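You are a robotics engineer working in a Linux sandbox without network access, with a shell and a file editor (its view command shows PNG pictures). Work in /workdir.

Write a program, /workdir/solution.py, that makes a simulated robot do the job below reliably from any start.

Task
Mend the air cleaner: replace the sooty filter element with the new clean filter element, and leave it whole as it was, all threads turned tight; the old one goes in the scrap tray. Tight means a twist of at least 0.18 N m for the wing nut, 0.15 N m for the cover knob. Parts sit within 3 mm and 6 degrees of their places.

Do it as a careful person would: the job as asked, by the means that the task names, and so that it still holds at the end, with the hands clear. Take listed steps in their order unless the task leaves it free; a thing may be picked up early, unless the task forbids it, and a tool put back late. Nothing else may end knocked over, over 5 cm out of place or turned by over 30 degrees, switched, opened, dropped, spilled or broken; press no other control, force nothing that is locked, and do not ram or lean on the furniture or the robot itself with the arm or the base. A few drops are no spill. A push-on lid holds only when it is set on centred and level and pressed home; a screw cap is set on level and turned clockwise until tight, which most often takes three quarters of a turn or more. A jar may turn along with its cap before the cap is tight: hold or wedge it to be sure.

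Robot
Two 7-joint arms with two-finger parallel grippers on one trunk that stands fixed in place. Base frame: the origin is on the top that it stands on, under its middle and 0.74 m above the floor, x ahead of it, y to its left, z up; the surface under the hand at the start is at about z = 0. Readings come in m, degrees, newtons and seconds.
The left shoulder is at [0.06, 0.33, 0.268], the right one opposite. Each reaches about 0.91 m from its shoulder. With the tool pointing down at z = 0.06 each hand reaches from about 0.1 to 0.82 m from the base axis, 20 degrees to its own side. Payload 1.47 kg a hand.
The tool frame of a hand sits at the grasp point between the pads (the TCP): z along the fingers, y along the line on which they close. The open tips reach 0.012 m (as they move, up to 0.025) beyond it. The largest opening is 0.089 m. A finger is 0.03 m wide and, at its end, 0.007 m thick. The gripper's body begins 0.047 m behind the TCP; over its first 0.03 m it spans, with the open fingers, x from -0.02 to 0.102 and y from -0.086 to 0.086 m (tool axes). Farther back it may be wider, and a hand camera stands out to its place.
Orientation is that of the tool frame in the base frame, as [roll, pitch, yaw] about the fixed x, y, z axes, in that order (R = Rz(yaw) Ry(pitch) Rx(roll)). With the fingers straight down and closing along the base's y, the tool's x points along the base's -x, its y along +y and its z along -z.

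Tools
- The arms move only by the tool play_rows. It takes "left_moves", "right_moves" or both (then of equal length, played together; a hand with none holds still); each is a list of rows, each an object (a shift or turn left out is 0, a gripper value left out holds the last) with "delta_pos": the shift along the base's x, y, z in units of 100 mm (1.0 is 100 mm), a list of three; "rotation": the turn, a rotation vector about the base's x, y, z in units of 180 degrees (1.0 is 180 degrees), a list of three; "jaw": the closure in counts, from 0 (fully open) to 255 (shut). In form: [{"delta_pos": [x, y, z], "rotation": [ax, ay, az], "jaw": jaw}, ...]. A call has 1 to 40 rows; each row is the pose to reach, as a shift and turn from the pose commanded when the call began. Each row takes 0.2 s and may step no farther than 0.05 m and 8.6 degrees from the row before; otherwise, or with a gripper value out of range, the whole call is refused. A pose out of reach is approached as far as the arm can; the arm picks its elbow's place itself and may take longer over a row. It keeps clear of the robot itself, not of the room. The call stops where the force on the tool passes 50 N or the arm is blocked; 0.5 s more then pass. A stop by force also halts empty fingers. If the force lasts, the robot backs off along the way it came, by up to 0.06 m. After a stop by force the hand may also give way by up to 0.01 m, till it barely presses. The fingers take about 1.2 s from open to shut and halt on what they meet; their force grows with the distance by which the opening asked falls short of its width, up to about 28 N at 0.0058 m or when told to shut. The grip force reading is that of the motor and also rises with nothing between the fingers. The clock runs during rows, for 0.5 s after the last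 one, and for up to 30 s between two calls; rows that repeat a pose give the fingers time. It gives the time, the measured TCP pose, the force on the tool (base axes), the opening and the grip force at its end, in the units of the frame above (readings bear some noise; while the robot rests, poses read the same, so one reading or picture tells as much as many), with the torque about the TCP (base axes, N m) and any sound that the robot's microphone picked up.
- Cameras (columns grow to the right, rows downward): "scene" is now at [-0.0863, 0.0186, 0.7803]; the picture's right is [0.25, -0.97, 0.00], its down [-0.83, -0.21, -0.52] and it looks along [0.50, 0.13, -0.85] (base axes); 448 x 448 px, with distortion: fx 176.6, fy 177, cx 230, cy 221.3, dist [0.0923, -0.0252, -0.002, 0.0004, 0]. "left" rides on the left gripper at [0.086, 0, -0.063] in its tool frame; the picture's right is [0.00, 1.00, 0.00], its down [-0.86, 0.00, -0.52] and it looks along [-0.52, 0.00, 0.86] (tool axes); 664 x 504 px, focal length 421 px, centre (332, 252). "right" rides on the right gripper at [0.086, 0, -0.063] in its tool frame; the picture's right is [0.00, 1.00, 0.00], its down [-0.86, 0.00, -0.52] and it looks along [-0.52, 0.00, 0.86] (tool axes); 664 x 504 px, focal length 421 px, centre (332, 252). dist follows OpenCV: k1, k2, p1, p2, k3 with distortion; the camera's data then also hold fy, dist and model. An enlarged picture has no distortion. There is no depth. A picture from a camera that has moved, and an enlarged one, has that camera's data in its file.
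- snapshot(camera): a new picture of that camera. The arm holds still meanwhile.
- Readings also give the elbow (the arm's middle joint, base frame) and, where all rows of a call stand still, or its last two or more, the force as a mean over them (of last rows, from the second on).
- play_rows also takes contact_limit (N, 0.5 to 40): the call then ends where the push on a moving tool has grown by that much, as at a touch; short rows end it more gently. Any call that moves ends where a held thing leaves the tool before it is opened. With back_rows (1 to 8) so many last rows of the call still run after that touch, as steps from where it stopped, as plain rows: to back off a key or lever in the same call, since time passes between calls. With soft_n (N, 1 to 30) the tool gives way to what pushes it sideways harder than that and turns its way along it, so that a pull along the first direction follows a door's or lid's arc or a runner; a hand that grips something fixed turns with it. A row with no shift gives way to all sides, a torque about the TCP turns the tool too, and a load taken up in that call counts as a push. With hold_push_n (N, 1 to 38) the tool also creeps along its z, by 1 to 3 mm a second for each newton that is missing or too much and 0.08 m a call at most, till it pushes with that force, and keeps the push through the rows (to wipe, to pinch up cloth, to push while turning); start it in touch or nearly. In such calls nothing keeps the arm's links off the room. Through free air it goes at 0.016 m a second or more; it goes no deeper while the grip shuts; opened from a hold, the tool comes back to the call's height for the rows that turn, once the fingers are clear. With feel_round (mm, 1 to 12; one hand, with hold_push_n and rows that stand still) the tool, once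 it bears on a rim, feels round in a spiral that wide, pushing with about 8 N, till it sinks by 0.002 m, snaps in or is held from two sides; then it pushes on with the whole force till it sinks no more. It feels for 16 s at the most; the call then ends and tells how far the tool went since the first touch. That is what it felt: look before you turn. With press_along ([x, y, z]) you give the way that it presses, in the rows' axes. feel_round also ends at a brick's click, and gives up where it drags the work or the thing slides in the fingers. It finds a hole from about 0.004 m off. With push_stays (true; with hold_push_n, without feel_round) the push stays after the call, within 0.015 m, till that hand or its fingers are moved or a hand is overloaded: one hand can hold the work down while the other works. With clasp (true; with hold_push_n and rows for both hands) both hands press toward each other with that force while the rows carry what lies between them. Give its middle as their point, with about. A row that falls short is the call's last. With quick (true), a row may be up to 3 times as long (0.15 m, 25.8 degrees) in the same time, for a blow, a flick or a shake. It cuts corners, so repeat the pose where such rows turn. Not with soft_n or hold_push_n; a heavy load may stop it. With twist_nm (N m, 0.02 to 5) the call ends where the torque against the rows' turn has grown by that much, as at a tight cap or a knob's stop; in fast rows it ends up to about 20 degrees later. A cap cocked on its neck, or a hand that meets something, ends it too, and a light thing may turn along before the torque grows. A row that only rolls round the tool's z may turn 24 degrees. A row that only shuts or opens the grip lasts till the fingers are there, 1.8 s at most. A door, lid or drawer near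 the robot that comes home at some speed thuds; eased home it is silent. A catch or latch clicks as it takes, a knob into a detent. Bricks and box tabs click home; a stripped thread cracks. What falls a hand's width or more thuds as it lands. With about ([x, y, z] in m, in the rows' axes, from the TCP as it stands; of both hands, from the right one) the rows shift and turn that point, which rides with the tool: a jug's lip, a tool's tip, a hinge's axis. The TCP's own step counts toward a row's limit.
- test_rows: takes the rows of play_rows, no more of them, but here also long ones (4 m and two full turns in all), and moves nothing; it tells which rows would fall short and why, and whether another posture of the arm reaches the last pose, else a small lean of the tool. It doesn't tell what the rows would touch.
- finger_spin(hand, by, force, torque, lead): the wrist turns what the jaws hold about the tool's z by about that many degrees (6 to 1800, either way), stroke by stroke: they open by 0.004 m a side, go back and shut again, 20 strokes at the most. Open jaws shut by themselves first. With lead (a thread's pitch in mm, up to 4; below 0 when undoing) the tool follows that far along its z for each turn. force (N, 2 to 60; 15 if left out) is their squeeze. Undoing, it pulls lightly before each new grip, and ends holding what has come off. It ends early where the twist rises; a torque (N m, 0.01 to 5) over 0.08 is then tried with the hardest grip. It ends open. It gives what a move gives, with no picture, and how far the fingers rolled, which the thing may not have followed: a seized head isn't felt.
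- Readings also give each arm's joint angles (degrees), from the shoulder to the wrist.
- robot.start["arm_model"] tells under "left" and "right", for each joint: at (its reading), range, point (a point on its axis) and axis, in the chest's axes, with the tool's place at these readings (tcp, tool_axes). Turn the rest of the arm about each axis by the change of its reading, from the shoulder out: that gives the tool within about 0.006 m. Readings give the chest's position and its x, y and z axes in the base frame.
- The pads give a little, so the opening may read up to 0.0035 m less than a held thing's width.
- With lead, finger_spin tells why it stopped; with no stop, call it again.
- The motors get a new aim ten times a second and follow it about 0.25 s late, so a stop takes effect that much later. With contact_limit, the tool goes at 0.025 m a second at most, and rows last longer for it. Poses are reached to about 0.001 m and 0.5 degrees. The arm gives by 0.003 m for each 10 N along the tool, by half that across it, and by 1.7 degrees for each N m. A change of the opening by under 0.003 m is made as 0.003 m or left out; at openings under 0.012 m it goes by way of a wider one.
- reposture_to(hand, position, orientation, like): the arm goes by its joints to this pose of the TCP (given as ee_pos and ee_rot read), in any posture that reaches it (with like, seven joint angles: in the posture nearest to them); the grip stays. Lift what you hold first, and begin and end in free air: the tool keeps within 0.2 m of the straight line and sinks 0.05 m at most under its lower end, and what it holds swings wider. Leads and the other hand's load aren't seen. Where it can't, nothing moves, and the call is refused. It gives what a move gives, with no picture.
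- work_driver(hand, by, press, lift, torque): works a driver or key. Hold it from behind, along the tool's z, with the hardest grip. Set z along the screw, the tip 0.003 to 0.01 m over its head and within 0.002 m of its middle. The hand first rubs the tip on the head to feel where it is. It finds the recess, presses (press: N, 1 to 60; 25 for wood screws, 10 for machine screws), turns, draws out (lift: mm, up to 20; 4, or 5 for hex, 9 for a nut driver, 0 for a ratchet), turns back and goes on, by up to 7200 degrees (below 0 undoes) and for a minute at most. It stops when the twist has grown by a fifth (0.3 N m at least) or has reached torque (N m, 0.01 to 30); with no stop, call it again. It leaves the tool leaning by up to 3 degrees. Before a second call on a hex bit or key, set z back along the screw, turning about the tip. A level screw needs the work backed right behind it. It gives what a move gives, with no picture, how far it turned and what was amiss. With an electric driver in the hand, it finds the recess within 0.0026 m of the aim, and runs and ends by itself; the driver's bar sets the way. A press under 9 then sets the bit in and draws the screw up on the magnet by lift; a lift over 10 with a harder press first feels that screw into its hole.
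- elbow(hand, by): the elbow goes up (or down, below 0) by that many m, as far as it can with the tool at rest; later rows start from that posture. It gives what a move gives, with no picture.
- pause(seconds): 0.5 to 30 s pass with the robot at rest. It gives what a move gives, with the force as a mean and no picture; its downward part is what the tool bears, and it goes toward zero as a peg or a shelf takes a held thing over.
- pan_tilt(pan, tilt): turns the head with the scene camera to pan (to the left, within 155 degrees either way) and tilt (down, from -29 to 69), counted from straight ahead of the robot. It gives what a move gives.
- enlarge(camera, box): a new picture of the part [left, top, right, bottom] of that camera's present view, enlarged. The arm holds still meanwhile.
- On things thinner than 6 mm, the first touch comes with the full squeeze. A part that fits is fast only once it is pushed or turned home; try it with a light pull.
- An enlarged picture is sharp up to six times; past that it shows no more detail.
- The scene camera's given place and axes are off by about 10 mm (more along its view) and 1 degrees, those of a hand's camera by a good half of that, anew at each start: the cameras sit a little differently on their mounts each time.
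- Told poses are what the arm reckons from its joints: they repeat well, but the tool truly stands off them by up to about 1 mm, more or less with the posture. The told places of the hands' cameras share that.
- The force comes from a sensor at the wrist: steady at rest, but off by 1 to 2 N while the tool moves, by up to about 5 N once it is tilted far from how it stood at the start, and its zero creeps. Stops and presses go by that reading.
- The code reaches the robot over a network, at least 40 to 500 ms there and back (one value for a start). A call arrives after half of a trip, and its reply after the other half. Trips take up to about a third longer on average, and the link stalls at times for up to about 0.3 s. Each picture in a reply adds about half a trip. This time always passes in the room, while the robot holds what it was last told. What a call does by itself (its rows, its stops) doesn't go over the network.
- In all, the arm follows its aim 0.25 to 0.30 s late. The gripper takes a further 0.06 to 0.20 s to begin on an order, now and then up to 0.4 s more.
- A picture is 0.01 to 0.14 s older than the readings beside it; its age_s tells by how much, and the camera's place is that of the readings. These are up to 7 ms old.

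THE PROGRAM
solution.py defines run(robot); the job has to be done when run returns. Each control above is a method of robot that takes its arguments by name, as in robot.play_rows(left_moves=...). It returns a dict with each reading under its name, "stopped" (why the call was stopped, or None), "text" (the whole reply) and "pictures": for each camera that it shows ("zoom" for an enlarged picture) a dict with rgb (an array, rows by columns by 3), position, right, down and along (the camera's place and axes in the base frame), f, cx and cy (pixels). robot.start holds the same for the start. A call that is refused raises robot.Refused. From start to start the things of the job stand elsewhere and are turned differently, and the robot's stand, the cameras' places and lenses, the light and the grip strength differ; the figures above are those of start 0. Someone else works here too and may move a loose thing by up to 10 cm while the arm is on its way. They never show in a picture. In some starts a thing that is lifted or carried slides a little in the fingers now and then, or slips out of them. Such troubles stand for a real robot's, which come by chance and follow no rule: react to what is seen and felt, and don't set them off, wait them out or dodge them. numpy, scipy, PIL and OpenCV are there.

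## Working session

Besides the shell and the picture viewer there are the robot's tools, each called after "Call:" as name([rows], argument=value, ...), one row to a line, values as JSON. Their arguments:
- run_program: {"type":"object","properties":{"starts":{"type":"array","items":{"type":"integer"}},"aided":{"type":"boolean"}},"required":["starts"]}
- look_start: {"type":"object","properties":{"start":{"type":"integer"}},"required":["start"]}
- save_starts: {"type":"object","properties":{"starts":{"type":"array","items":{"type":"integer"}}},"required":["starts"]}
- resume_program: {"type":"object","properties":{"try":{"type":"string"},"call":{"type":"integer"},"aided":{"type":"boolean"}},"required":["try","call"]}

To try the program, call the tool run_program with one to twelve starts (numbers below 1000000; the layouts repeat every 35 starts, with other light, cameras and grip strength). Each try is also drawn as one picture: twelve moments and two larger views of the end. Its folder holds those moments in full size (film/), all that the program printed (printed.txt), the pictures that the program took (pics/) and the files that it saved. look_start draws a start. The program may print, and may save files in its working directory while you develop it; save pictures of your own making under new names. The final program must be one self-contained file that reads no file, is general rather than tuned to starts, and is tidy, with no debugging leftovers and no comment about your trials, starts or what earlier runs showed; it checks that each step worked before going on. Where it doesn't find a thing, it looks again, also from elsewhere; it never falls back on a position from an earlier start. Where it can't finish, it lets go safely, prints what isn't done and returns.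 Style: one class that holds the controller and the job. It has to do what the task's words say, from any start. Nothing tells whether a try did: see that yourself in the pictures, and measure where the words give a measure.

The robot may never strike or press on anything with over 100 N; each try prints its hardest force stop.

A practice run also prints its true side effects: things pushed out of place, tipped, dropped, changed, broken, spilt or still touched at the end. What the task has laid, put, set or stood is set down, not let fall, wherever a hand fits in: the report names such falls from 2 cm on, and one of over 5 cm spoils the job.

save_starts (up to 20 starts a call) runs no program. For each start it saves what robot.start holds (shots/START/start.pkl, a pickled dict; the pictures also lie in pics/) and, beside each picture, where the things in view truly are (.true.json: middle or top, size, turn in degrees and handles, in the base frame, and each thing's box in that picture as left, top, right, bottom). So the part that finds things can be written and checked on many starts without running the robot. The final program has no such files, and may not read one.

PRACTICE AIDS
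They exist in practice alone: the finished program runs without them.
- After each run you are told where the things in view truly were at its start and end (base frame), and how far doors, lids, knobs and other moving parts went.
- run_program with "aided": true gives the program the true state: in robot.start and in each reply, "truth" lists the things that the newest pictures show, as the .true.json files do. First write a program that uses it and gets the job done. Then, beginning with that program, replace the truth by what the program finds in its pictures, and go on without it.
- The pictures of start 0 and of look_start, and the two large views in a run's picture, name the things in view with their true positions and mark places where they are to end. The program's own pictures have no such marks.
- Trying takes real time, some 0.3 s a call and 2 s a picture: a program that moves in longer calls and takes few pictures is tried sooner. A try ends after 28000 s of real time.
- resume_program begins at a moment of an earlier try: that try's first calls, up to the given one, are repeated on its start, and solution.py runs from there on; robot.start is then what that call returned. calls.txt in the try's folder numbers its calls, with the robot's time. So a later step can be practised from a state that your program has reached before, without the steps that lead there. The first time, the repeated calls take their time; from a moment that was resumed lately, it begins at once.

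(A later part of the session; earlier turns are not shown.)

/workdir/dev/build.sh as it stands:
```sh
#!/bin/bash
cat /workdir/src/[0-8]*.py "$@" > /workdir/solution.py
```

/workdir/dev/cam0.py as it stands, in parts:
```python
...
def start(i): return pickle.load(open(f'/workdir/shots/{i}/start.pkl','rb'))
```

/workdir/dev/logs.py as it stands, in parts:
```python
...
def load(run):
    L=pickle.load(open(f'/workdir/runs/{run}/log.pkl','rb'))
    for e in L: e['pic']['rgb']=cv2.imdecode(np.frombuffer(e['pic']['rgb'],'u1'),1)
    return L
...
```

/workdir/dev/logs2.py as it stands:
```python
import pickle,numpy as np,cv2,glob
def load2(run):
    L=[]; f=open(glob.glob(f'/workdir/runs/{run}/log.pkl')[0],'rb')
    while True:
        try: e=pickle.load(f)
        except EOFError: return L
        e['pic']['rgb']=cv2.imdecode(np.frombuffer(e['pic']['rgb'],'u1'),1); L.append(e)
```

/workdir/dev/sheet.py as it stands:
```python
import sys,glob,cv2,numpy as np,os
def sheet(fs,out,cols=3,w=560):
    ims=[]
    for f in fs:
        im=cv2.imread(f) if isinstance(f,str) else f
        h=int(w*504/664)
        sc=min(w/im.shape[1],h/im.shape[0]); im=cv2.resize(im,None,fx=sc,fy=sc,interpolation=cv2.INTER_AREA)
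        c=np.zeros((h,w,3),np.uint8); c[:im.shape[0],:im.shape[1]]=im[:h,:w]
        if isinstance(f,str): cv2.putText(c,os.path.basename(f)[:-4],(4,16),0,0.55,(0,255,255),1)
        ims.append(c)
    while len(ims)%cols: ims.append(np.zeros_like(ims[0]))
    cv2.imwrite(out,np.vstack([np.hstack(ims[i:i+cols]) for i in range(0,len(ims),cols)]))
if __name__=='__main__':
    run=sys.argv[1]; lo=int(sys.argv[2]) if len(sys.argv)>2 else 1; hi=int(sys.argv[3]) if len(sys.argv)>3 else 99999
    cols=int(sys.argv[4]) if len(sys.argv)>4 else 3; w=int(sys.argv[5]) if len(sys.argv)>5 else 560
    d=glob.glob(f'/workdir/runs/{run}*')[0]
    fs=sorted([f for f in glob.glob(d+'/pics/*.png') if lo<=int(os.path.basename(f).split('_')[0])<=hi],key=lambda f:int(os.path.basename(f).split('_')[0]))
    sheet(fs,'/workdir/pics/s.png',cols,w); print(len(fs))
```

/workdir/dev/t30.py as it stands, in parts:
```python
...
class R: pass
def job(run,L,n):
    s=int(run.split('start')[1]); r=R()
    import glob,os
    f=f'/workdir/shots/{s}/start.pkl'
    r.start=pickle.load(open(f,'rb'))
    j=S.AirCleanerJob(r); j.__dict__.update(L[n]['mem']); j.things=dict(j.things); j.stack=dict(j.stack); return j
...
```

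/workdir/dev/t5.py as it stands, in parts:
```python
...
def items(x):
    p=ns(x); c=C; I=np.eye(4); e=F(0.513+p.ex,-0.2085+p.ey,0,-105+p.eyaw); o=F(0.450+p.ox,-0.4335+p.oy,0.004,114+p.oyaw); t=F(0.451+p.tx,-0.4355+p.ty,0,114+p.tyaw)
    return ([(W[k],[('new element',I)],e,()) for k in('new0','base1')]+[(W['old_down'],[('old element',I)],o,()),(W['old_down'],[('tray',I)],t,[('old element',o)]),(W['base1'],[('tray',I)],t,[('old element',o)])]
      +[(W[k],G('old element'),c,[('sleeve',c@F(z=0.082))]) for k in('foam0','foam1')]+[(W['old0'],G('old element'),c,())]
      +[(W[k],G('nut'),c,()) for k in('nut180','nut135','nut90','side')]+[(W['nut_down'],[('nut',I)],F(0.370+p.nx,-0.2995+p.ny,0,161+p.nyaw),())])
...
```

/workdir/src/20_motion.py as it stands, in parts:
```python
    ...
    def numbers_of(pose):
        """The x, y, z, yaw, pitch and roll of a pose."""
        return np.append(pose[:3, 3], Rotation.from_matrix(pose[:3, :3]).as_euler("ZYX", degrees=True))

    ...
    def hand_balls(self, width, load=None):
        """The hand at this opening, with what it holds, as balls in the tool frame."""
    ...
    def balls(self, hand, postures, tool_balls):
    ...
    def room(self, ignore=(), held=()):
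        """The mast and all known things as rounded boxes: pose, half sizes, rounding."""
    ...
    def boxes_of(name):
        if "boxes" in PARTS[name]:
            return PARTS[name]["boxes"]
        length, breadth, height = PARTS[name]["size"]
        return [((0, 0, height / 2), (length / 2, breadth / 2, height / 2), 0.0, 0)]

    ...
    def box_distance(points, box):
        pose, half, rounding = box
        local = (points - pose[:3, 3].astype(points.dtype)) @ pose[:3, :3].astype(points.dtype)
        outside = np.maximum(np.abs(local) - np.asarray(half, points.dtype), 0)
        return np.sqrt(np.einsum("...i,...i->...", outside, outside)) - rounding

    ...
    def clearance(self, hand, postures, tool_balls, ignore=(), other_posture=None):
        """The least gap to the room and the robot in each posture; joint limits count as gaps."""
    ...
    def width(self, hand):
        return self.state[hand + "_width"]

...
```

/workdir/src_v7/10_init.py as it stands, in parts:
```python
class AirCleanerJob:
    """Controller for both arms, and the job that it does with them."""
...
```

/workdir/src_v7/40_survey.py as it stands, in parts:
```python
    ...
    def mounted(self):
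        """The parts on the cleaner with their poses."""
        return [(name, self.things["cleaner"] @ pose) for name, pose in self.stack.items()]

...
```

```bash
cd /workdir; cat src/30_vision.py src/35_edges.py
```

```text
    # ------------------------------------------------------------------ pictures

    def look(self, hand):
        """Let the arm settle and take a picture with the hand's camera."""
        self.call("pause", seconds=0.5)
        self.aim[hand] = self.tool(hand)
        return self.view_of(hand, self.call("snapshot", camera=hand)["pictures"][hand])

    def view_of(self, hand, picture):
        """A hand's picture with what is needed to interpret it."""
        told, tool, width = np.eye(4), self.tool(hand), self.width(hand)
        told[:3] = np.transpose([picture[key] for key in ("right", "down", "along", "position")])
        lens = self.lenses.setdefault(hand, self.apply(np.linalg.inv(tool), told[:3, 3]))
        told[:3, 3] = self.apply(tool, lens)
        focal = picture["f"], picture.get("fy", picture["f"])
        view = {"hand": hand, "told": told, "tool": tool, "focal": np.array(focal, float),
                "middle": np.array([picture["cx"], picture["cy"]]) - 0.5,
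                "dist": picture.get("dist"),
                "rgb": cv2.GaussianBlur(picture["rgb"].astype(np.float32), (0, 0), 0.8),
                "balls": [], "fingers": [], "held": []}
        for arm in SIDE:
            centres, radii, link = self.balls_now(arm)
            shown = link < (7 if arm == hand else 8)
            view["balls"] += list(zip(centres[shown], radii[shown]))
        reach = self.tip_reach(width)
        for side in (1, -1):
            view["fingers"] += [
                (tool @ self.frame(0, side * (width / 2 + 0.005), reach - 0.03), (0.0155, 0.005, 0.03)),
                (tool @ self.frame(0, side * (width / 2 + 0.022), reach - 0.062), (0.012, 0.02, 0.03))]
        if self.loads[hand]:
            view["held"].append((self.loads[hand][0], tool @ self.loads[hand][1]))
        height, breadth = view["rgb"].shape[:2]
        pixels = np.stack(np.meshgrid(np.arange(1.5, breadth, 4), np.arange(1.5, height, 4)), -1)
        flat = (pixels - view["middle"]) / view["focal"]
        if view["dist"] is not None:
            flat = cv2.undistortPoints(flat.reshape(-1, 1, 2), np.eye(3),
                                       np.array(view["dist"], float)).reshape(flat.shape)
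        rays = np.concatenate([flat, np.ones_like(flat[..., :1])], axis=-1)
        view["rays"] = rays / np.linalg.norm(rays, axis=-1, keepdims=True)
        view["colours"] = self.colour_maps(view)
        return view

    def eye(self, view):
        return view["told"] @ self.mounts.get(view["hand"], np.eye(4))

    def project(self, view, points, eye=None):
        eye = self.eye(view) if eye is None else eye
        local = (points - eye[:3, 3]) @ eye[:3, :3]
        flat = np.clip(local[..., :2] / np.maximum(local[..., 2:], 1e-3), -2.5, 2.5)
        if view["dist"] is not None:
            k1, k2, p1, p2, k3 = view["dist"]
            x, y = flat[..., 0], flat[..., 1]
            square = x * x + y * y
            bent = np.minimum(square, (view["rays"][0, 0, 2] ** -2 - 1) * 1.1)
            gain = 1 + bent * (k1 + bent * (k2 + bent * k3))
            flat = np.stack([x * gain + 2 * p1 * x * y + p2 * (square + 2 * x * x),
                             y * gain + 2 * p2 * x * y + p1 * (square + 2 * y * y)], axis=-1)
        return (flat * view["focal"] + view["middle"]).astype(np.float32)

    def free_range(self, view, ignore=()):
        """How far each ray of a view runs before the robot or a known thing stops it."""
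        eye = self.eye(view)
        slack = 0.001 if view["hand"] in self.mounts else 0.008
        rays = view["rays"] @ eye[:3, :3].T
        depth = np.full(rays.shape[:2], 9.0)
        for centre, radius in view["balls"]:
            along = rays @ (centre - eye[:3, 3])
            miss = np.sum((centre - eye[:3, 3]) ** 2) - along ** 2
            hit = (miss < (radius + slack) ** 2) & (along > 0)
            depth[hit] = np.minimum(depth[hit], along[hit] - radius)
        boxes = [(pose, np.add(half, rounding))
                 for pose, half, rounding in self.room(ignore, view["held"])]
        for pose, half in boxes + view["fingers"]:
            origin = (eye[:3, 3] - pose[:3, 3]) @ pose[:3, :3]
            slopes = 1 / (rays @ pose[:3, :3] + 1e-12)
            span = np.add(half, slack) * np.abs(slopes)
            enter, leave = (-origin * slopes - span).max(-1), (-origin * slopes + span).min(-1)
            hit = (enter < leave) & (leave > 0)
            depth[hit] = np.minimum(depth[hit], enter[hit])
        return depth.astype(np.float32)

    def in_sight(self, view, depth, points, pixels):
        column, row = np.moveaxis(pixels // 4, -1, 0).astype(int)
        inside = (row >= 1) & (row < len(depth) - 1) & (column >= 1) & (column < len(depth[0]) - 1)
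        distance = np.linalg.norm(points - self.eye(view)[:3, 3], axis=-1)
        return inside & (depth[row * inside, column * inside] > distance - 0.004)

    @staticmethod
    def ramp(values, zero, one):
        return np.clip((values - zero) / (one - zero), 0, 1)

    def colour_maps(self, view):
        """How much each pixel looks like each material, judged against the table's wood."""
        logs = np.log(view["rgb"] + 10)
        eye = self.eye(view)
        rays = view["rays"] @ eye[:3, :3].T
        ground = eye[:3, 3] + rays * eye[2, 3] / np.maximum(-rays[..., 2:], 1e-3)
        sample = logs[1::4, 1::4][:rays.shape[0], :rays.shape[1]]
        warm, cool = sample[..., 0] - sample[..., 1], sample[..., 2] - sample[..., 1]
        wooden = (np.abs(warm - 0.18) < 0.16) & (np.abs(cool + 0.42) < 0.16)
        wooden &= (sample[..., 1] > 4.2) & (np.abs(ground[..., 1]) < 0.6)
        wooden &= np.abs(ground[..., 0] - 0.2) < 0.35
        if wooden.sum() > 300:
            self.wood[view["hand"]] = np.median(sample[wooden], axis=0)
        logs -= self.wood.get(view["hand"], np.log([200, 165, 112])).astype(np.float32)
        light, warm, cool = logs.mean(axis=2), logs[..., 0] - logs[..., 1], logs[..., 2] - logs[..., 1]
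        ramp, bluish = self.ramp, cool - 0.2 * np.maximum(light, -0.6)
        red, green = ramp(warm, 0.3, 0.45), ramp(-warm - 0.5 * cool, 0.08, 0.16) * ramp(warm, -0.15, -0.22)
        wood = ramp(np.abs(bluish), 0.15, 0.09) * ramp(np.abs(warm), 0.14, 0.08) * ramp(light, -0.8, -0.6)
        yellow = ramp(bluish, -0.25, -0.45) * (1 - red) * (1 - green)
        dark = np.maximum(ramp(light, -0.55, -0.8) * (1 - red) * (1 - green), yellow)
        pale = ramp(bluish - warm, 0.22, 0.34) * ramp(light, -1.0, -0.7) * (1 - green)
        printed = cv2.morphologyEx(pale, cv2.MORPH_CLOSE, np.ones((41, 41), np.uint8))
        return {"wood": wood, "around": wood, "red": red, "green": green, "base": green,
                "steel": (1 - wood) * (1 - red) * (1 - green), "dark": dark, "yellow": yellow, "pale": pale, "paper": printed * (1 - wood)}

    # ------------------------------------------------------------------ finding things by colour

    @staticmethod
    def oval(half_length, half_breadth, squareness, count):
        """Evenly spaced points on a rounded rectangle."""
        angles = np.linspace(0, 2 * np.pi, 721)
        points = np.stack([np.cos(angles), np.sin(angles)], axis=1)
        points /= np.sum(np.abs(points) ** squareness, axis=1, keepdims=True) ** (1 / squareness)
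        points *= half_length, half_breadth
        run = np.append(0, np.cumsum(np.linalg.norm(np.diff(points, axis=0), axis=1)))
        marks = (np.arange(count) + 0.5) * run[-1] / count
        return np.stack([np.interp(marks, run, column) for column in points.T], axis=1)

    def layer(self, views, depths, colour, xs, ys, z, hopeful=False):
        """A level slice through the scene: how far the views agree on a colour at each point."""
        points = np.stack([*np.meshgrid(xs, ys), np.full((len(ys), len(xs)), z)], axis=-1)
        total, count, best = (np.zeros(points.shape[:2], np.float32) for _ in range(3))
        for view, depth in zip(views, depths):
            pixels = self.project(view, points)
            seen = self.in_sight(view, depth, points, pixels)
            value = cv2.remap(view["colours"][colour], pixels, None, cv2.INTER_LINEAR) * seen
            total, count, best = total + value, count + seen, np.maximum(best, value)
        if hopeful:
            return np.where(count > 0, best, np.float32(0.45))
        return (total + 0.1) / (count + 0.25)

    def search(self, name, views, area=WORK_AREA, facing=None, odds=None):
        """The pose in an area at which a standing thing matches the colours best, and its score.
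        It may have to face a place, and a map of the table may weight the score."""
        cell = float(np.clip(PARTS[name]["size"][0] / 22, 0.003, 0.008))
        pad = int((PARTS[name]["size"][0] * 0.62 + 0.04) / cell)
        xs, ys = (np.arange(area[k] - pad * cell, area[k + 2] + pad * cell, cell) for k in (0, 1))
        depths = [self.free_range(view, (name,)) for view in views]
        rings = []
        for colour, height, length, breadth, squareness, *shift in PARTS[name]["colours"]:
            hopeful = colour in ("around", "base")
            rings.append((colour == "around", self.oval(length, breadth, squareness, 24) + (0, sum(shift)),
                          self.layer(views, depths, colour, xs, ys, height, hopeful)))
        rows, columns = len(ys) - 2 * pad, len(xs) - 2 * pad
        places = np.stack(np.meshgrid(xs[pad:-pad], ys[pad:-pad]), axis=-1)
        squares = ((places - WORK_AREA[:2]) / CELL).astype(np.float32)
        weights = 1 if odds is None else cv2.remap(odds, squares, None, cv2.INTER_LINEAR)
        best = (0.0, np.eye(4))
        for yaw in np.arange(0, PARTS[name]["period"], 4 if facing is not None else 6):
            turn, sums, counts = self.frame(yaw=yaw)[:2, :2], np.zeros((2, rows, columns), np.float32), [0, 0]
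            for outside, ring, layer in rings:
                for column, row in np.round(ring @ turn.T / cell).astype(int) + pad:
                    sums[int(outside)] += layer[row:row + rows, column:column + columns]
                counts[int(outside)] += len(ring)
            scores = weights * (sums[0] / counts[0]) ** 2 * (0.4 + 0.6 * sums[1] / counts[1])
            if facing is not None:
                away = places - facing[:2, 3]
                distance = np.linalg.norm(away, axis=-1)
                scores *= (away @ turn[:, 1] > 0.6 * distance + 0.02) & (distance < 0.42)
            row, column = np.unravel_index(scores.argmax(), scores.shape)
            if scores[row, column] > best[0]:
                best = float(scores[row, column]), self.frame(*places[row, column], 0, yaw)
        return best[1], best[0]

    # ------------------------------------------------------------------ measuring by edges

    def shape(self, name):
        """A part's edges as pairs of close points, its solids as stacks of slices, and points all
        over its surface."""
        if name not in self.shapes:
            edges, solids, cloud = [], [], []
            for solid in PARTS[name]["solids"]:
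                pose, rings = self.frame(*solid.get("at", ())), np.array(solid["rings"])
                hole = solid.get("hole")
                outlines = [*rings, (rings[-1, 0], *hole)] if hole else rings
                for z, length, breadth, squareness in () if "ragged" in solid else outlines:
                    count = int(np.clip(12 * round((length + breadth) * 120), 24, 96))
                    ring = self.oval(length, breadth, squareness, 8 * count)
                    ring *= 1 + solid.get("lobes", 0) * np.cos(6 * np.arctan2(ring[:, 1:], ring[:, :1]))
                    ring = self.apply(pose, np.insert(ring, 2, z, axis=1))
                    edges.append(ring.reshape(count, 8, 3)[:, 3:5])
                levels = np.linspace(rings[0, 0], rings[-1, 0], 1 + int(np.ceil(np.ptp(rings[:, 0]) / 0.004)))
                slices = [np.interp(levels, rings[:, 0], column) for column in rings.T]
                solids.append((pose, *slices, hole))
                ends = [np.linspace(ring, (ring[0], *(hole or (0.002, 0.002, 2))), 4)[1:]
                        for ring in rings[[0, -1]]]
                cloud += [self.apply(pose, np.insert(self.oval(*oval, 40), 2, z, axis=1))
                          for z, *oval in (*zip(*slices), *np.concatenate(ends))]
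            self.shapes[name] = np.concatenate(edges), solids, np.concatenate(cloud)
        return self.shapes[name]

    def hidden(self, points, origin, scene):
        """Which points the parts of a scene hide from an eye at the origin."""
        hidden = np.zeros(len(points), bool)
        for name, pose in scene:
            for own, levels, length, breadth, squareness, hole in self.shape(name)[1]:
                back = np.linalg.inv(pose @ own)
                local = self.apply(back, points)
                ray = self.apply(back, origin) - local
                share = (levels - local[:, 2:]) / (ray[:, 2:] + 1e-12)
                lengths = np.linalg.norm(ray, axis=1, keepdims=True)
                if len(levels) > 1 and np.any(np.abs(ray[:, 2:]) < 0.4 * lengths):
                    share = np.geomspace(0.0006, 2 * length.max(), 28) / lengths
                    z = local[:, 2:] + share * ray[:, 2:]
                    length, breadth, squareness = (np.interp(z, levels, size, 1e-3, 1e-3)
                                                   for size in (length, breadth, squareness))
                x, y = (np.abs(local[:, k, None] + share * ray[:, k, None]) for k in (0, 1))
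                inside = (share > 0.002) & (share < 1) & (x < length) & (y < breadth)
                inside &= ((x / (length - 2e-4)) ** squareness
                           + (y / (breadth - 2e-4)) ** squareness < 1)
                if hole:
                    inside &= (x / (hole[0] + 2e-4)) ** hole[2] + (y / (hole[1] + 2e-4)) ** hole[2] > 1
                hidden |= inside.any(axis=1)
        return hidden

    def shown_edges(self, view, depth, group, pose, around, most=1000):
        """The edges of a group of parts that a view shows, in the group's frame, and their normals
        in the picture."""
        edges = np.concatenate([self.apply(own, self.shape(name)[0]) for name, own in group])
        edges = edges[::1 + len(edges) // (2 * most)]
        points = self.apply(pose, edges)
        pixels = self.project(view, points)
        shown = self.in_sight(view, depth, points[:, 0], pixels[:, 0])
        scene = [(name, pose @ own) for name, own in group] + list(around)
        shown[shown] = ~self.hidden(points[shown, 0], self.eye(view)[:3, 3], scene)
        along = pixels[shown, 1] - pixels[shown, 0]
        along /= np.linalg.norm(along, axis=1, keepdims=True) + 1e-9
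        return edges[shown].mean(axis=1), along[:, ::-1] * [1, -1]

    @staticmethod
    def slopes(view):
        """How the colour changes along x and along y, as a share of the brightness."""
        if "slopes" not in view:
            scale = 1 / (8 * (view["rgb"].mean(axis=2, keepdims=True) + 40))
            view["slopes"] = [cv2.Sobel(view["rgb"], -1, dx, 1 - dx) for dx in (1, 0)], 8 * scale[..., 0]
        return view["slopes"]

    def grain(self, view, blur):
        """The direction of the edges near each pixel, as a vector at the double angle."""
        if ("grain", blur) not in view:
            (across, down), scale = self.slopes(view)
            xx, yy, xy = (cv2.GaussianBlur((a * b).sum(axis=2) * scale ** 2, (0, 0), blur)
                          for a, b in ((across, across), (down, down), (across, down)))
            view["grain", blur] = np.stack([xx - yy, 2 * xy], -1) / (xx + yy + 0.06)[..., None]
        return view["grain", blur]

    def agreement(self, view, pixels, normals, blur):
        """How well the picture's edges run along the expected ones, summed over the last axis."""
        double = np.stack([normals[:, 0] ** 2 - normals[:, 1] ** 2, 2 * normals.prod(axis=1)], 1)
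        found = cv2.remap(self.grain(view, blur), pixels, None, cv2.INTER_LINEAR)
        return found.reshape(len(pixels), -1) @ double.ravel()

    def edge_offsets(self, view, pixels, normals, reach):
        """How far along each normal the nearest clear edge lies; NaN where there is none."""
        steps = np.arange(-reach - 0.5, reach + 1, 0.5)
        line = (pixels[:, None] + steps[:, None] * normals[:, None]).astype(np.float32)
        (across, down), scale = self.slopes(view)
        across, down, scale = (cv2.remap(image, line, None, cv2.INTER_CUBIC)
                               for image in (across, down, scale))
        cos, sin = normals[:, 0, None, None], normals[:, 1, None, None]
        slope = np.linalg.norm(across * cos + down * sin, axis=2)
        skew = np.linalg.norm(down * cos - across * sin, axis=2)
        before, middle, after = slope[:, :-2], slope[:, 1:-1], slope[:, 2:]
        strength = (slope * scale * (slope > 1.6 * skew))[:, 1:-1] * (middle >= before) * (middle > after)
        merit = np.sqrt(strength) * (strength > 0.15) * np.exp(-(steps[1:-1] / reach) ** 2)
        rows, best = np.arange(len(pixels)), merit.argmax(axis=1)
        before, middle, after = before[rows, best], middle[rows, best], after[rows, best]
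        offsets = steps[1:-1][best] + 0.25 * (after - before) / (2 * middle - before - after + 1e-9)
        return np.where(merit[rows, best] > 0, offsets, np.nan)

    def align(self, views, depths, group, pose, around, reach):
        """The best match on a grid of shifts along x, y and z and turns about z and y."""
        pixel = min(np.linalg.norm(self.eye(view)[:3, 3] - pose[:3, 3]) / view["focal"][0]
                    for view in views)
        turn = np.degrees(2 * pixel / PARTS[group[0][0]]["size"][0])
        reach, best = np.array(reach[:5], float), (-1.0, pose)
        for blur in (2.5, 1.2):
            steps = 1.3 * blur * np.array([pixel, pixel, 1.7 * pixel, 1.3 * turn, 2 * turn])
            counts = np.minimum(np.ceil(reach / steps), 16).astype(int)
            marks = [np.linspace(-far, far, 2 * count + 1) for far, count in zip(reach, counts)]
            shifts = np.array(list(itertools.product(*marks[:3]))) @ pose[:3, :3].T
            pose, best = best[1], (-1.0, best[1])
            for yaw, pitch in itertools.product(*marks[3:]):
                turned = pose @ self.frame(yaw=yaw, pitch=pitch)
                total, count = np.zeros(len(shifts)), 10
                for view, depth in zip(views, depths):
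                    points, normals = self.shown_edges(view, depth, group, turned, around, 120)
                    if len(points):
                        pixels = self.project(view, self.apply(turned, points) + shifts[:, None])
                        total += self.agreement(view, pixels, normals, blur)
                        count += len(points)
                if total.max() / count > best[0]:
                    best = total.max() / count, self.frame(*shifts[total.argmax()]) @ turned
            reach = reach / np.maximum(counts, 1)
        return best[1]

    def refine(self, views, depths, group, pose, around, spread, start):
        """Least squares on the edges: the pose, and the share of its edges that were found."""
        basis = np.diag(spread)[spread > 0]
        numbers = self.numbers_of(np.linalg.inv(pose) @ start)[spread > 0] / spread[spread > 0]
        for reach in (4, 3, 2, 2):
            poses = [pose @ self.frame(*(numbers + step) @ basis)
                     for step in (0, *0.02 * np.eye(len(basis)))]
            rows, offsets = [np.zeros((0, len(basis)))], [np.zeros(0)]
            for view, depth in zip(views, depths):
                points, normals = self.shown_edges(view, depth, group, poses[0], around)
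                if len(points):
                    pixels = self.project(view, np.array([self.apply(p, points) for p in poses]))
                    offsets.append(self.edge_offsets(view, pixels[0], normals, reach))
                    rows.append(np.sum((pixels[1:] - pixels[0]) * normals, axis=2).T / 0.02)
            rows, offsets = np.concatenate(rows), np.concatenate(offsets)
            found = np.isfinite(offsets)
            rows, offsets, step = rows[found], offsets[found], np.zeros(len(basis))
            for _ in range(4):
                errors = offsets - rows @ step
                weighted = rows.T * np.maximum(0, 1 - (errors / reach) ** 2) ** 2 / 4
                step = np.linalg.solve(weighted @ rows + np.eye(len(basis)),
                                       weighted @ offsets - numbers)
            numbers += step
        return pose @ self.frame(*numbers @ basis), np.sum(np.abs(errors) < 1) / (len(found) + 10)

    def measure(self, views, group, pose, reach, around=(), ignore=()):
        """Fit a rigid group of parts to the edges in some views. reach tells how far the given
        pose may be off along x, y and z and about z, y and x. Returns the pose and its merit."""
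        ignore = [*ignore, *(name for name, _ in (*group, *around))]
        depths = [self.free_range(view, ignore) for view in views]
        start = self.align(views, depths, group, pose, around, reach)
        return self.refine(views, depths, group, pose, around, np.array(reach) / 2, start)
```

```bash
cd /workdir; dev/build.sh; cd dev; cat > t44.py <<'EOF'
from t30 import *
def report(run,look,hand,q):
    L=load2(run); j=job(run,L,look); j.state.update(L[look]['state'])
    q=np.radians(q)[None]
    tb=j.hand_balls(j.width(hand),j.loads[hand])
    c,r,link=j.balls(hand,q,tb)
    print(run,'clear',j.clearance(hand,q,tb))
    names=['mast%d'%i for i in range(4)]
    for n,p in (*j.things.items(),*j.mounted()): names+=[n]*len(j.boxes_of(n))
    out=[]
    for n,b in zip(names,j.room()):
        d=j.box_distance(c[0],b)-r; k=np.argmin(np.where(link>=2,d,9)); out.append((d[k],n,link[k],k,c[0,k]))
    for o in sorted(out,key=lambda o:o[0])[:5]: print('  ',o)
    for k in range(len(link)):
        if link[k]<7: print(k,link[k],c[0,k],r[k])
    print({n:j.numbers_of(p).round(3) for n,p in j.things.items()})
report('039_start22',20,'right',[-109,-74,114,82,19,97,-78])
report('039_start6',21,'left',[98,52,22,58,-37,130,159])
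EOF
python3 t44.py; ls ../runs/039_start22 ../runs/039_start22/film
```

```text
039_start22 clear [-0.0037]
   (np.float64(-0.003733287845896195), 'leaflet', np.int64(3), np.int64(15), array([ 0.1989, -0.0737,  0.3281]))
   (np.float64(0.06739634147062668), 'knob', np.int64(7), np.int64(34), array([ 0.534 , -0.1021,  0.0359]))
   (np.float64(0.07089848628500807), 'new element', np.int64(7), np.int64(34), array([ 0.534 , -0.1021,  0.0359]))
   (np.float64(0.10553973053765646), 'tray', np.int64(7), np.int64(45), array([ 0.4903, -0.2422,  0.0356]))
   (np.float64(0.11571478508838602), 'tray', np.int64(7), np.int64(45), array([ 0.4903, -0.2422,  0.0356]))
0 0 [ 0.06   -0.33    0.0778] 0.063
1 0 [ 0.06   -0.33    0.1178] 0.063
2 0 [ 0.06   -0.33    0.1578] 0.063
3 0 [ 0.06   -0.33    0.0328] 0.075
4 0 [-0.005  -0.33    0.0328] 0.04
5 1 [ 0.06   -0.33    0.1978] 0.064
6 1 [ 0.0553 -0.3284  0.2328] 0.064
7 1 [ 0.0505 -0.3267  0.2678] 0.064
8 2 [ 0.1341 -0.3606  0.2664] 0.061
9 2 [ 0.1497 -0.3152  0.2802] 0.061
10 2 [ 0.1654 -0.2697  0.294 ] 0.061
11 2 [ 0.1307 -0.2323  0.3009] 0.052
12 2 [ 0.1101 -0.1846  0.3119] 0.052
13 3 [ 0.1288 -0.13    0.3285] 0.054
14 3 [ 0.1638 -0.1019  0.3283] 0.054
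15 3 [ 0.1989 -0.0737  0.3281] 0.054
16 4 [ 0.2201 -0.0997  0.3895] 0.05
17 4 [ 0.2672 -0.068   0.3839] 0.05
18 4 [ 0.3143 -0.0362  0.3782] 0.05
19 4 [ 0.3156 -0.0158  0.3351] 0.048
20 4 [ 0.3563 -0.0116  0.3001] 0.048
21 5 [ 0.4031 -0.0147  0.2826] 0.04
22 5 [ 0.4449 -0.0367  0.2913] 0.04
23 5 [ 0.4867 -0.0586  0.2999] 0.04
24 5 [ 0.5459 -0.0594  0.2738] 0.044
25 6 [ 0.5324 -0.0203  0.2303] 0.046
26 6 [ 0.5688 -0.0243  0.2188] 0.046
27 6 [ 0.6052 -0.0283  0.2074] 0.046
28 6 [ 0.5878 -0.0617  0.1827] 0.043
29 6 [ 0.5724 -0.0914  0.1607] 0.043
{'cleaner': array([ 0.4  ,  0.18 ,  0.   , 89.908,  0.   ,  0.   ]), 'leaflet': array([ 0.228,  0.152,  0.   , 92.   ,  0.   ,  0.   ]), 'tray': array([ 0.293, -0.218,  0.   , 90.   ,  0.   ,  0.   ]), 'new element': array([ 0.482,  0.023,  0.   , 54.   ,  0.   ,  0.   ]), 'next bench': array([-0.2  ,  0.174,  0.   , 90.   ,  0.   ,  0.   ]), 'knob': array([   0.43 ,   -0.12 ,    0.   , -179.581,    0.   ,    0.   ])}
039_start6 clear [0.025]
   (np.float64(0.024988477042038784), 'mast2', np.int64(4), np.int64(20), array([-0.0518, -0.0857,  0.4357]))
   (np.float64(0.10656847719408272), 'mast0', np.int64(7), np.int64(44), array([ 0.0026, -0.1178,  0.1777]))
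   (np.float64(0.11234055527913075), 'mast1', np.int64(7), np.int64(44), array([ 0.0026, -0.1178,  0.1777]))
   (np.float64(0.11366182842657441), 'leaflet', np.int64(2), np.int64(8), array([-0.0186,  0.3449,  0.265 ]))
   (np.float64(0.12184873278635791), 'leaflet', np.int64(2), np.int64(8), array([-0.0186,  0.3449,  0.265 ]))
0 0 [0.0601 0.3299 0.0781] 0.063
1 0 [0.0601 0.3299 0.1181] 0.063
2 0 [0.0601 0.3299 0.1581] 0.063
3 0 [0.0601 0.3299 0.0331] 0.075
4 0 [-0.0049  0.3299  0.0331] 0.04
5 1 [0.0601 0.3299 0.1981] 0.064
6 1 [0.065  0.3292 0.2331] 0.064
7 1 [0.07   0.3285 0.2681] 0.064
8 2 [-0.0186  0.3449  0.265 ] 0.061
9 2 [-0.0241  0.3059  0.2958] 0.061
10 2 [-0.0296  0.2669  0.3266] 0.061
11 2 [0.0122 0.2411 0.342 ] 0.052
12 2 [0.0425 0.205  0.3666] 0.052
13 3 [0.0359 0.1582 0.4035] 0.054
14 3 [0.0201 0.1163 0.4068] 0.054
15 3 [0.0042 0.0743 0.4101] 0.054
16 4 [0.0663 0.0493 0.3895] 0.05
17 4 [ 0.0499 -0.0013  0.4103] 0.05
18 4 [ 0.0336 -0.0519  0.431 ] 0.05
19 4 [-0.0121 -0.0505  0.4445] 0.048
20 4 [-0.0518 -0.0857  0.4357] 0.048
21 5 [-0.0739 -0.1282  0.4211] 0.04
22 5 [-0.0665 -0.1756  0.4194] 0.04
23 5 [-0.0592 -0.223   0.4178] 0.04
24 5 [-0.0915 -0.2752  0.3973] 0.044
25 6 [-0.1392 -0.2439  0.3786] 0.046
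26 6 [-0.1427 -0.2705  0.3512] 0.046
27 6 [-0.1462 -0.2971  0.3237] 0.046
28 6 [-0.1191 -0.2693  0.301 ] 0.043
29 6 [-0.095  -0.2445  0.2809] 0.043
{'cleaner': array([ 0.1  ,  0.179,  0.   , 89.964,  0.   ,  0.   ]), 'leaflet': array([ -0.18,   0.28,   0.  , 100.  ,   0.  ,   0.  ]), 'tray': array([ 0.205, -0.218,  0.   , 72.   ,  0.   ,  0.   ]), 'new element': array([  0.232,   0.018,   0.   , 156.   ,   0.   ,   0.   ]), 'next bench': array([-0.5  ,  0.181,  0.   , 90.   ,  0.   ,  0.   ])}
../runs/039_start22:
calls.txt
film
film.png
log.pkl
out.txt
pics
printed.txt
solution.py

../runs/039_start22/film:
00_0s.png
01_36s.png
02_63s.png
03_119s.png
04_170s.png
05_243s.png
06_303s.png
07_426s.png
08_588s.png
09_764s.png
10_857s.png
11_989s.png
```

```bash
cd /workdir; python3 -c "
from PIL import Image
im=Image.open('runs/039_start6/film.png'); print(im.size)
im=Image.open('runs/039_start6/film/05_'+[f for f in __import__('os').listdir('runs/039_start6/film') if f.startswith('05_')][0][3:]); print(im.size)
"; ls runs/039_start6/film; grep -h "robot's body\|leant" runs/0[23]*/out.txt | cut -c1-60 | wc -l; grep -l "robot's body\|leant" runs/0[23]*/out.txt
```

```text
(1280, 1000)
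(640, 400)
00_0s.png
01_38s.png
02_82s.png
03_134s.png
04_192s.png
05_272s.png
06_420s.png
07_582s.png
08_769s.png
09_919s.png
10_1083s.png
11_1293s.png
84
runs/025_start57/out.txt
runs/026_start35/out.txt
runs/033_start15/out.txt
runs/034_start14/out.txt
runs/034_start9/out.txt
runs/035_start118/out.txt
runs/039_start10/out.txt
runs/039_start14/out.txt
runs/039_start22/out.txt
runs/039_start6/out.txt
```

View /workdir/runs/039_start6/film.png

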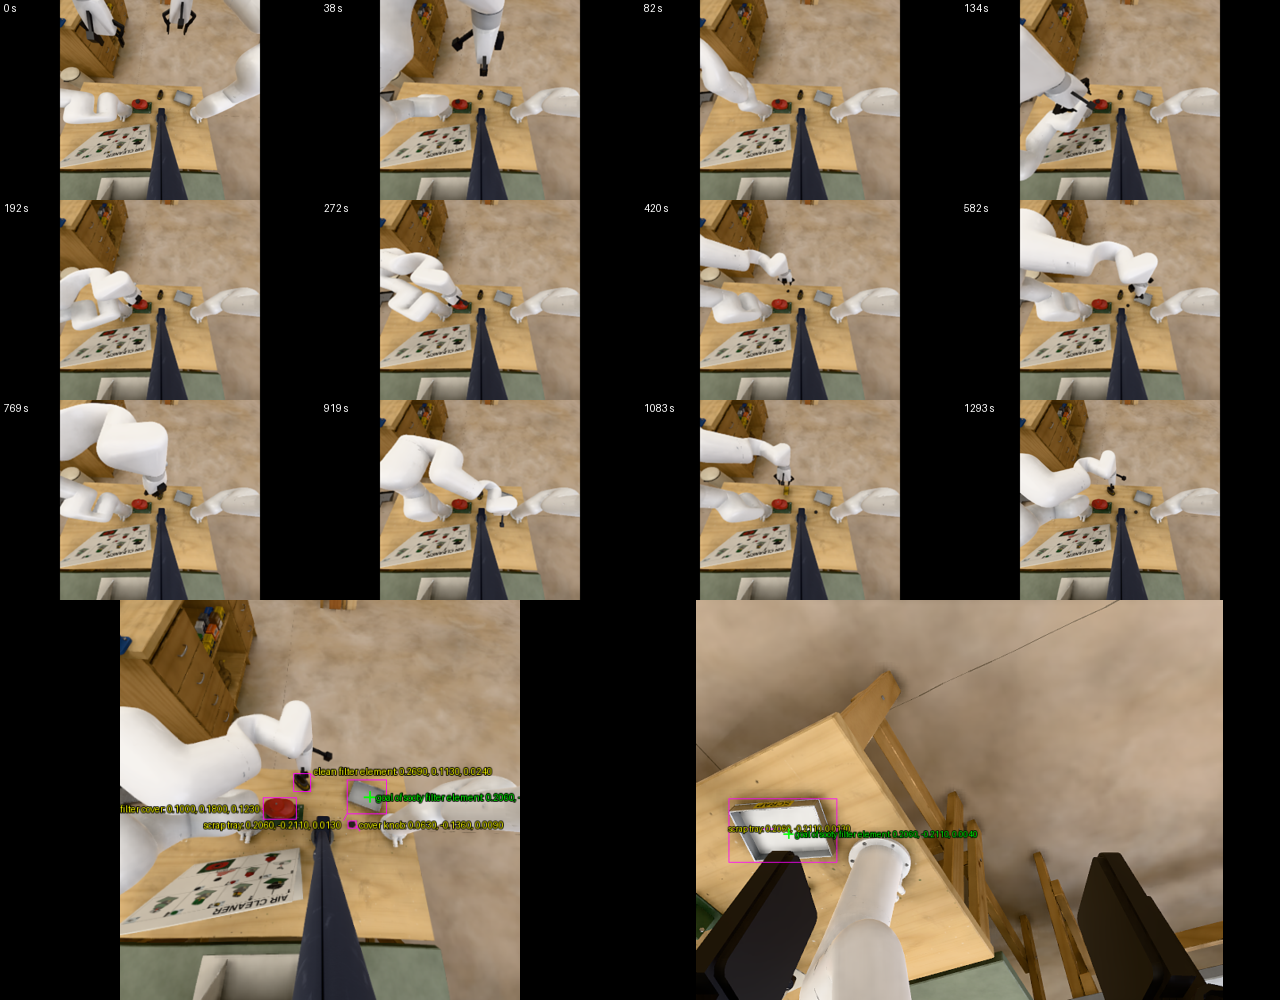

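```bash
cd /workdir; for f in $(grep -l "robot's body\|leant" runs/0[23]*/out.txt); do echo == $f; grep "robot's body\|leant" $f | sed -E 's/ +/ /g; s/\[ ?[-0-9. ]+\] w .* q / q /' | cut -c1-230 | head -4; done
```

```text
== runs/025_start57/out.txt
[318 581] play r 8  q [123 -93 -10 142 -13 130 94] right hand out of reach, approached as far as the arm can: row 1 (row 1: the arm would meet the robot's body; short by 0.009 m and 1.0 degrees)
== runs/026_start35/out.txt
1.48 ['stopped', 'text', 'left hand would fall short', 'truth', 'pictures'] left hand would fall short: row 13, 14, 15, 16, 17, 18, 19, 20, 21, 22, 28, 29, 30, 31, 32, 33, 34, 35, 36, 37, 38, 39, 40 (row 13: the arm would meet the
1.94 ['stopped', 'text', 'left hand would fall short', 'truth', 'pictures'] left hand would fall short: row 26, 27, 28, 29, 30, 31, 32, 33, 34, 35, 36, 37, 38, 39, 40 (row 26: the arm would meet the robot's body; short by 0.006 m 
0.99 ['stopped', 'text', 'left hand would fall short', 'truth', 'pictures'] left hand would fall short: row 35, 36, 37, 38, 39, 40 (row 35: the arm would meet the robot's body; short by 0.008 m and 0.0 degrees; no clear posture re
1.19 ['stopped', 'text', 'left hand would fall short', 'truth', 'pictures'] left hand would fall short: row 31, 32, 33, 34, 35, 36, 37, 38, 39, 40 (row 31: the arm would meet the robot's body; short by 0.007 m and 0.0 degrees; no 
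== runs/033_start15/out.txt
[399 816 1114] test right hand would fall short: row 5 (row 5: the arm would meet the robot's body; short by 0.011 m and 0.0 degrees; another posture of the arm reaches the last pose)
== runs/034_start14/out.txt
[408 802 1338] play r 5  q [ 53 28 -43 108 79 78 -49] the right wrist leant on something, up to 14 N | stops so far: 1 | stopped in row 4 (right hand): the arm was blocked (hand on something outside); the commanded pose is now the
[435 860 1441] repo r 0  q [ 26 53 -153 128 22 101 -13] the right upper arm leant on something, up to 6 N | stops so far: 1
[594 1132 1795] play r 9 {'contact_limit': 6}  q [ -13 56 -127 172 56 89 -6] the right upper arm leant on something, up to 44 N | hardest press of base, trunk or arm so far: 39 N | stops so far: 2 | stopped in row 2 (right hand): 
[595 1133 1796] play r 1  q [ -13 56 -127 172 56 89 -6] the right upper arm leant on something, up to 29 N | hardest press of base, trunk or arm so far: 39 N | stops so far: 2
== runs/034_start9/out.txt
[52 126 277] repo l 0  q [ 21 -74 22 133 24 118 129] the left upper arm leant on something, up to 12 N
== runs/035_start118/out.txt
[635 1308 2261] repo l 0  q [-82 -46 -30 110 -23 110 -23] the left upper arm leant on something, up to 24 N
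== runs/039_start10/out.txt
[509 1062 2100] play r 16  q [-148 -72 12 178 70 92 -110] right hand out of reach, approached as far as the arm can: row 5 (row 5: the arm would meet the robot's body; short by 0.002 m and 8.0 degrees)
[510 1063 2102] play r 5  q [-148 -71 12 178 70 92 -110] right hand out of reach, approached as far as the arm can: row 1 (row 1: the arm would meet the robot's body; short by 0.035 m and 0.0 degrees)
[511 1064 2104] play r 40 {'contact_limit': 4}  q [-148 -71 12 178 70 92 -110] right hand out of reach, approached as far as the arm can: row 2 (row 2: the arm would meet the robot's body; short by 0.007 m and 0.0 degrees)
== runs/039_start14/out.txt
[401 835 1661] test left hand would fall short: row 6 (row 6: the arm would meet the robot's body; short by 0.037 m and 0.0 degrees; no clear posture reaches the last pose from here)
[403 844 1683] test left hand would fall short: row 6 (row 6: the arm would meet the robot's body; short by 0.037 m and 0.0 degrees; no clear posture reaches the last pose from here)
[405 853 1698] test left hand would fall short: row 6 (row 6: the arm would meet the robot's body; short by 0.037 m and 0.0 degrees; no clear posture reaches the last pose from here)
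[406 853 1702] test left hand would fall short: row 6 (row 6: the arm would meet the robot's body; short by 0.037 m and 0.0 degrees; no clear posture reaches the last pose from here)
== runs/039_start22/out.txt
[165 354 620] play r 8 {'contact_limit': 4}  q [-109 -74 113 82 18 98 -79] the right upper arm leant on something, up to 28 N
[166 356 623] play r 6 {'contact_limit': 3}  q [-109 -74 114 82 19 97 -78] the right upper arm leant on something, up to 42 N | hardest press of base, trunk or arm so far: 42 N
[167 357 626] play r 1  q [-109 -74 114 82 18 97 -78] the right upper arm leant on something, up to 48 N | hardest press of base, trunk or arm so far: 48 N
[168 359 629] play r 5  q [-111 -72 111 79 15 101 -82] the right upper arm leant on something, up to 48 N | hardest press of base, trunk or arm so far: 48 N
== runs/039_start6/out.txt
[172 358 588] play l 1  q [ 99 51 23 54 -39 136 156] stops so far: 1 | stopped in row 1 (left hand): the arm was blocked (arm near the robot's body); the commanded pose is now the measured one
[173 359 590] play l 5  q [ 98 52 22 58 -37 130 159] the left forearm leant on something, up to 19 N | stops so far: 2 | stopped in row 3 (left hand): the arm was blocked (arm near the robot's body); the commanded pose is now the 
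[174 360 593] play l 40 {'contact_limit': 4}  q [ 98 52 22 58 -37 130 159] the left forearm leant on something, up to 17 N | stops so far: 3 | stopped in row 3 (left hand): the arm was blocked (forearm on the robot's body); the co
[175 361 595] play l 40 {'contact_limit': 4}  q [ 98 52 22 58 -37 130 159] the left forearm leant on something, up to 7 N | stops so far: 4 | stopped in row 2 (left hand): the arm was blocked (forearm on the robot's body); the com
```

```bash
cd /workdir/dev; cat > t45.py <<'EOF'
from t30 import *
import re,glob
r=R(); r.start=pickle.load(open('/workdir/shots/0/start.pkl','rb')); j=S.AirCleanerJob(r)
rows={'left':[],'right':[]}
for f in sorted(glob.glob('/workdir/runs/03*/out.txt')):
    for l in open(f):
        m=re.match(r'\[(\d+) .*?(play|repo) ([lr]) .* q \[([^]]*)\](.*)',l)
        if m: rows['left' if m[3]=='l' else 'right'].append((f.split('/')[3],int(m[1]),np.array(m[4].split(),float),m[5][:60]))
box=j.room()[2]; out=[]
for h in rows:
    q=np.radians([r[2] for r in rows[h]]); c,rad,link=j.balls(h,q,j.hand_balls(0.05))
    d=j.box_distance(c,box)-rad; d[:,link<2]=9
    for i in np.argsort(d.min(1))[:400]:
        k=d[i].argmin(); out.append((round(d[i,k],4),h,link[k],k,c[i,k].round(3),*rows[h][i]))
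seen=set()
for o in sorted(out,key=lambda o:o[0]):
    key=(o[5],o[3])
    if key in seen: continue
    seen.add(key); print(*o)
    if len(seen)>40: break
EOF
python3 t45.py
```

```text
0.0026 left 4 20 [-0.047  0.043  0.478] 035_start120 378 [-26. -32. 110. 116.  36.  58. 155.]  
0.0027 right 4 20 [-0.019  0.009  0.426] 035_start130 533 [100.  30.   5. 111.  -4.  39. 152.]  
0.0059 left 7 34 [-0.172  0.05   0.679] 039_start23 540 [ 39. -42.  27.  81.  46. 130. -35.]  
0.0069 left 5 23 [-0.07   0.071  0.328] 035_start120 691 [-140.  -36.  -88.  157.  -61.   42.  -40.]  
0.009 left 7 44 [-0.02   0.015  0.282] 035_start130 313 [ 15. -65.  50. 128.  45. 101.  97.]  
0.0094 left 4 20 [-0.051  0.047  0.517] 038_start163 348 [-22. -42.  87. 106.  42.  80. 160.]  
0.0103 right 6 25 [-0.026  0.075  0.274] 034_start25 513 [ 94.  23.   8. 124.  -5.  34. 151.]  
0.0105 right 5 21 [-0.014  0.027  0.387] 035_start120 622 [ 85.  29.  23. 116. -18.  39. 170.]  
0.0106 left 4 20 [-0.015 -0.029  0.421] 034_start9 429 [ 97.  34.   8. 104.  -7.  42. -26.]  
0.0108 right 5 21 [-0.024  0.032  0.417] 035_start130 531 [ 98.  26.   7. 110.  -4.  45. 152.]  
0.011 left 7 36 [-0.004  0.058  0.139] 034_start1 343 [ 113.  -18.   -8.  168.    4.   40. -154.]  
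0.0122 right 5 21 [-0.017  0.034  0.393] 034_start14 237 [ 89.  29.  18. 113. -20.  42. -78.]  
0.0125 left 6 27 [-0.007  0.063  0.295] 034_start1 342 [ 113.  -17.   -8.  168.    4.   40. -154.]  
0.0127 left 5 21 [-0.03  -0.042  0.428] 038_start149 491 [ 85.  29.  27. 105. -16.  50.  75.]  
0.0145 right 6 25 [-0.133  0.083  0.626] 035_start120 661 [ 63.  29.  78.  76. -28.  97.  43.]  
0.0149 left 4 20 [-0.048  0.04   0.545] 034_start25 326 [-28. -48.  76.  95.  47.  97. -11.]  
0.0153 left 5 23 [-0.029  0.071  0.309] 035_start130 662 [-149.  -57.  -86.  162.  -75.   60.  143.]  
0.0154 right 5 21 [-0.016  0.007  0.434] 039_start14 333 [109.  20.  -8. 116.   4.  45.   8.]  stopped in row 6 (right hand): the force on the tool change
0.0165 left 7 34 [-0.069 -0.058  0.399] 035_start139 38 [   2.  -58.   57.  115.   46.  101. -128.]  
0.0166 right 4 20 [-0.005  0.012  0.426] 038_start165 534 [ 97.  30.   6. 111.  -4.  39. 106.]  
0.0167 left 6 25 [-0.044 -0.079  0.367] 039_start9 269 [ 51.  24.  60. 119. -27.  51.   6.]  
0.0171 right 4 16 [-0.023 -0.065  0.397] 038_start163 62 [-86. -76.   6. 118. -12. 132.  52.]  
0.0171 right 7 34 [0.012 0.018 0.246] 038_start154 133 [  67.   -6.   20.  134.    3.   52. -140.]  
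0.0174 right 6 25 [-0.164  0.087  0.634] 035_start130 394 [ 72.  45.  94.  68. -48. 108.  48.]  
0.0177 left 4 20 [-0.059 -0.078  0.456] 039_start6 169 [ 99.  51.  24.  54. -39. 136. 156.]  
0.018 right 5 21 [-0.014  0.04   0.394] 038_start165 275 [ 97.  29.   6. 111.  -6.  40. 107.]  
0.0182 right 4 20 [-0.004  0.018  0.425] 038_start158 435 [ 98.  31.   4. 109.  -3.  40. 103.]  
0.0183 left 5 24 [-0.103  0.083  0.358] 035_start120 686 [-154.  -47.  -66.  155.  -50.   60.  -45.]  
0.0185 left 6 25 [-0.042 -0.075  0.406] 034_start9 446 [ 96.   9.   8. 118.  -2.  53.  45.]  
0.0187 right 6 25 [0.021 0.049 0.273] 034_start18 527 [130.  22. -37. 132.  24.  33.  28.]  
0.0187 right 4 20 [-0.033  0.008  0.543] 039_start14 367 [106.  28.  -1.  75.   1.  77. -45.]  
0.0189 right 4 20 [-0.081 -0.09   0.408] 033_start0 39 [-24. -89.  50. 139.  56. 114.  69.]  
0.0192 left 5 21 [-0.013  0.007  0.437] 033_start6 504 [102.  17.   1. 120.  -1.  44.  13.]  
0.0193 left 5 24 [-0.08   0.087  0.322] 035_start130 660 [-154.  -60.  -74.  161.  -65.   67.  140.]  
0.0194 right 7 41 [-0.036 -0.06   0.182] 030_start39 493 [144. -49. -33. 170. -30.  58. 138.]  
0.0194 right 5 24 [-0.206  0.013  0.503] 039_start14 173 [ 15. -44.  91. 100.  26. 106.  53.]  
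0.0195 right 6 25 [-0.01   0.077  0.276] 038_start163 273 [ 79.  24.  22. 124. -16.  35.  66.]  stopped in row 6 (right hand): the force on the tool change
0.0196 right 6 27 [-0.113 -0.084  0.366] 039_start14 272 [111. -23.  15. 160.   8.  43.  -1.]  
0.0196 right 5 21 [-0.021  0.048  0.41 ] 038_start172 272 [ 85.  31.  25. 106. -18.  45.  29.]  
0.0197 left 3 15 [-0.028  0.078  0.4  ] 035_start130 320 [-60. -60. 109.  80.  56.  80. 124.]  
0.0197 right 4 16 [-0.023 -0.068  0.401] 039_start23 62 [-86. -75.   6. 118. -12. 132.  52.]  
```

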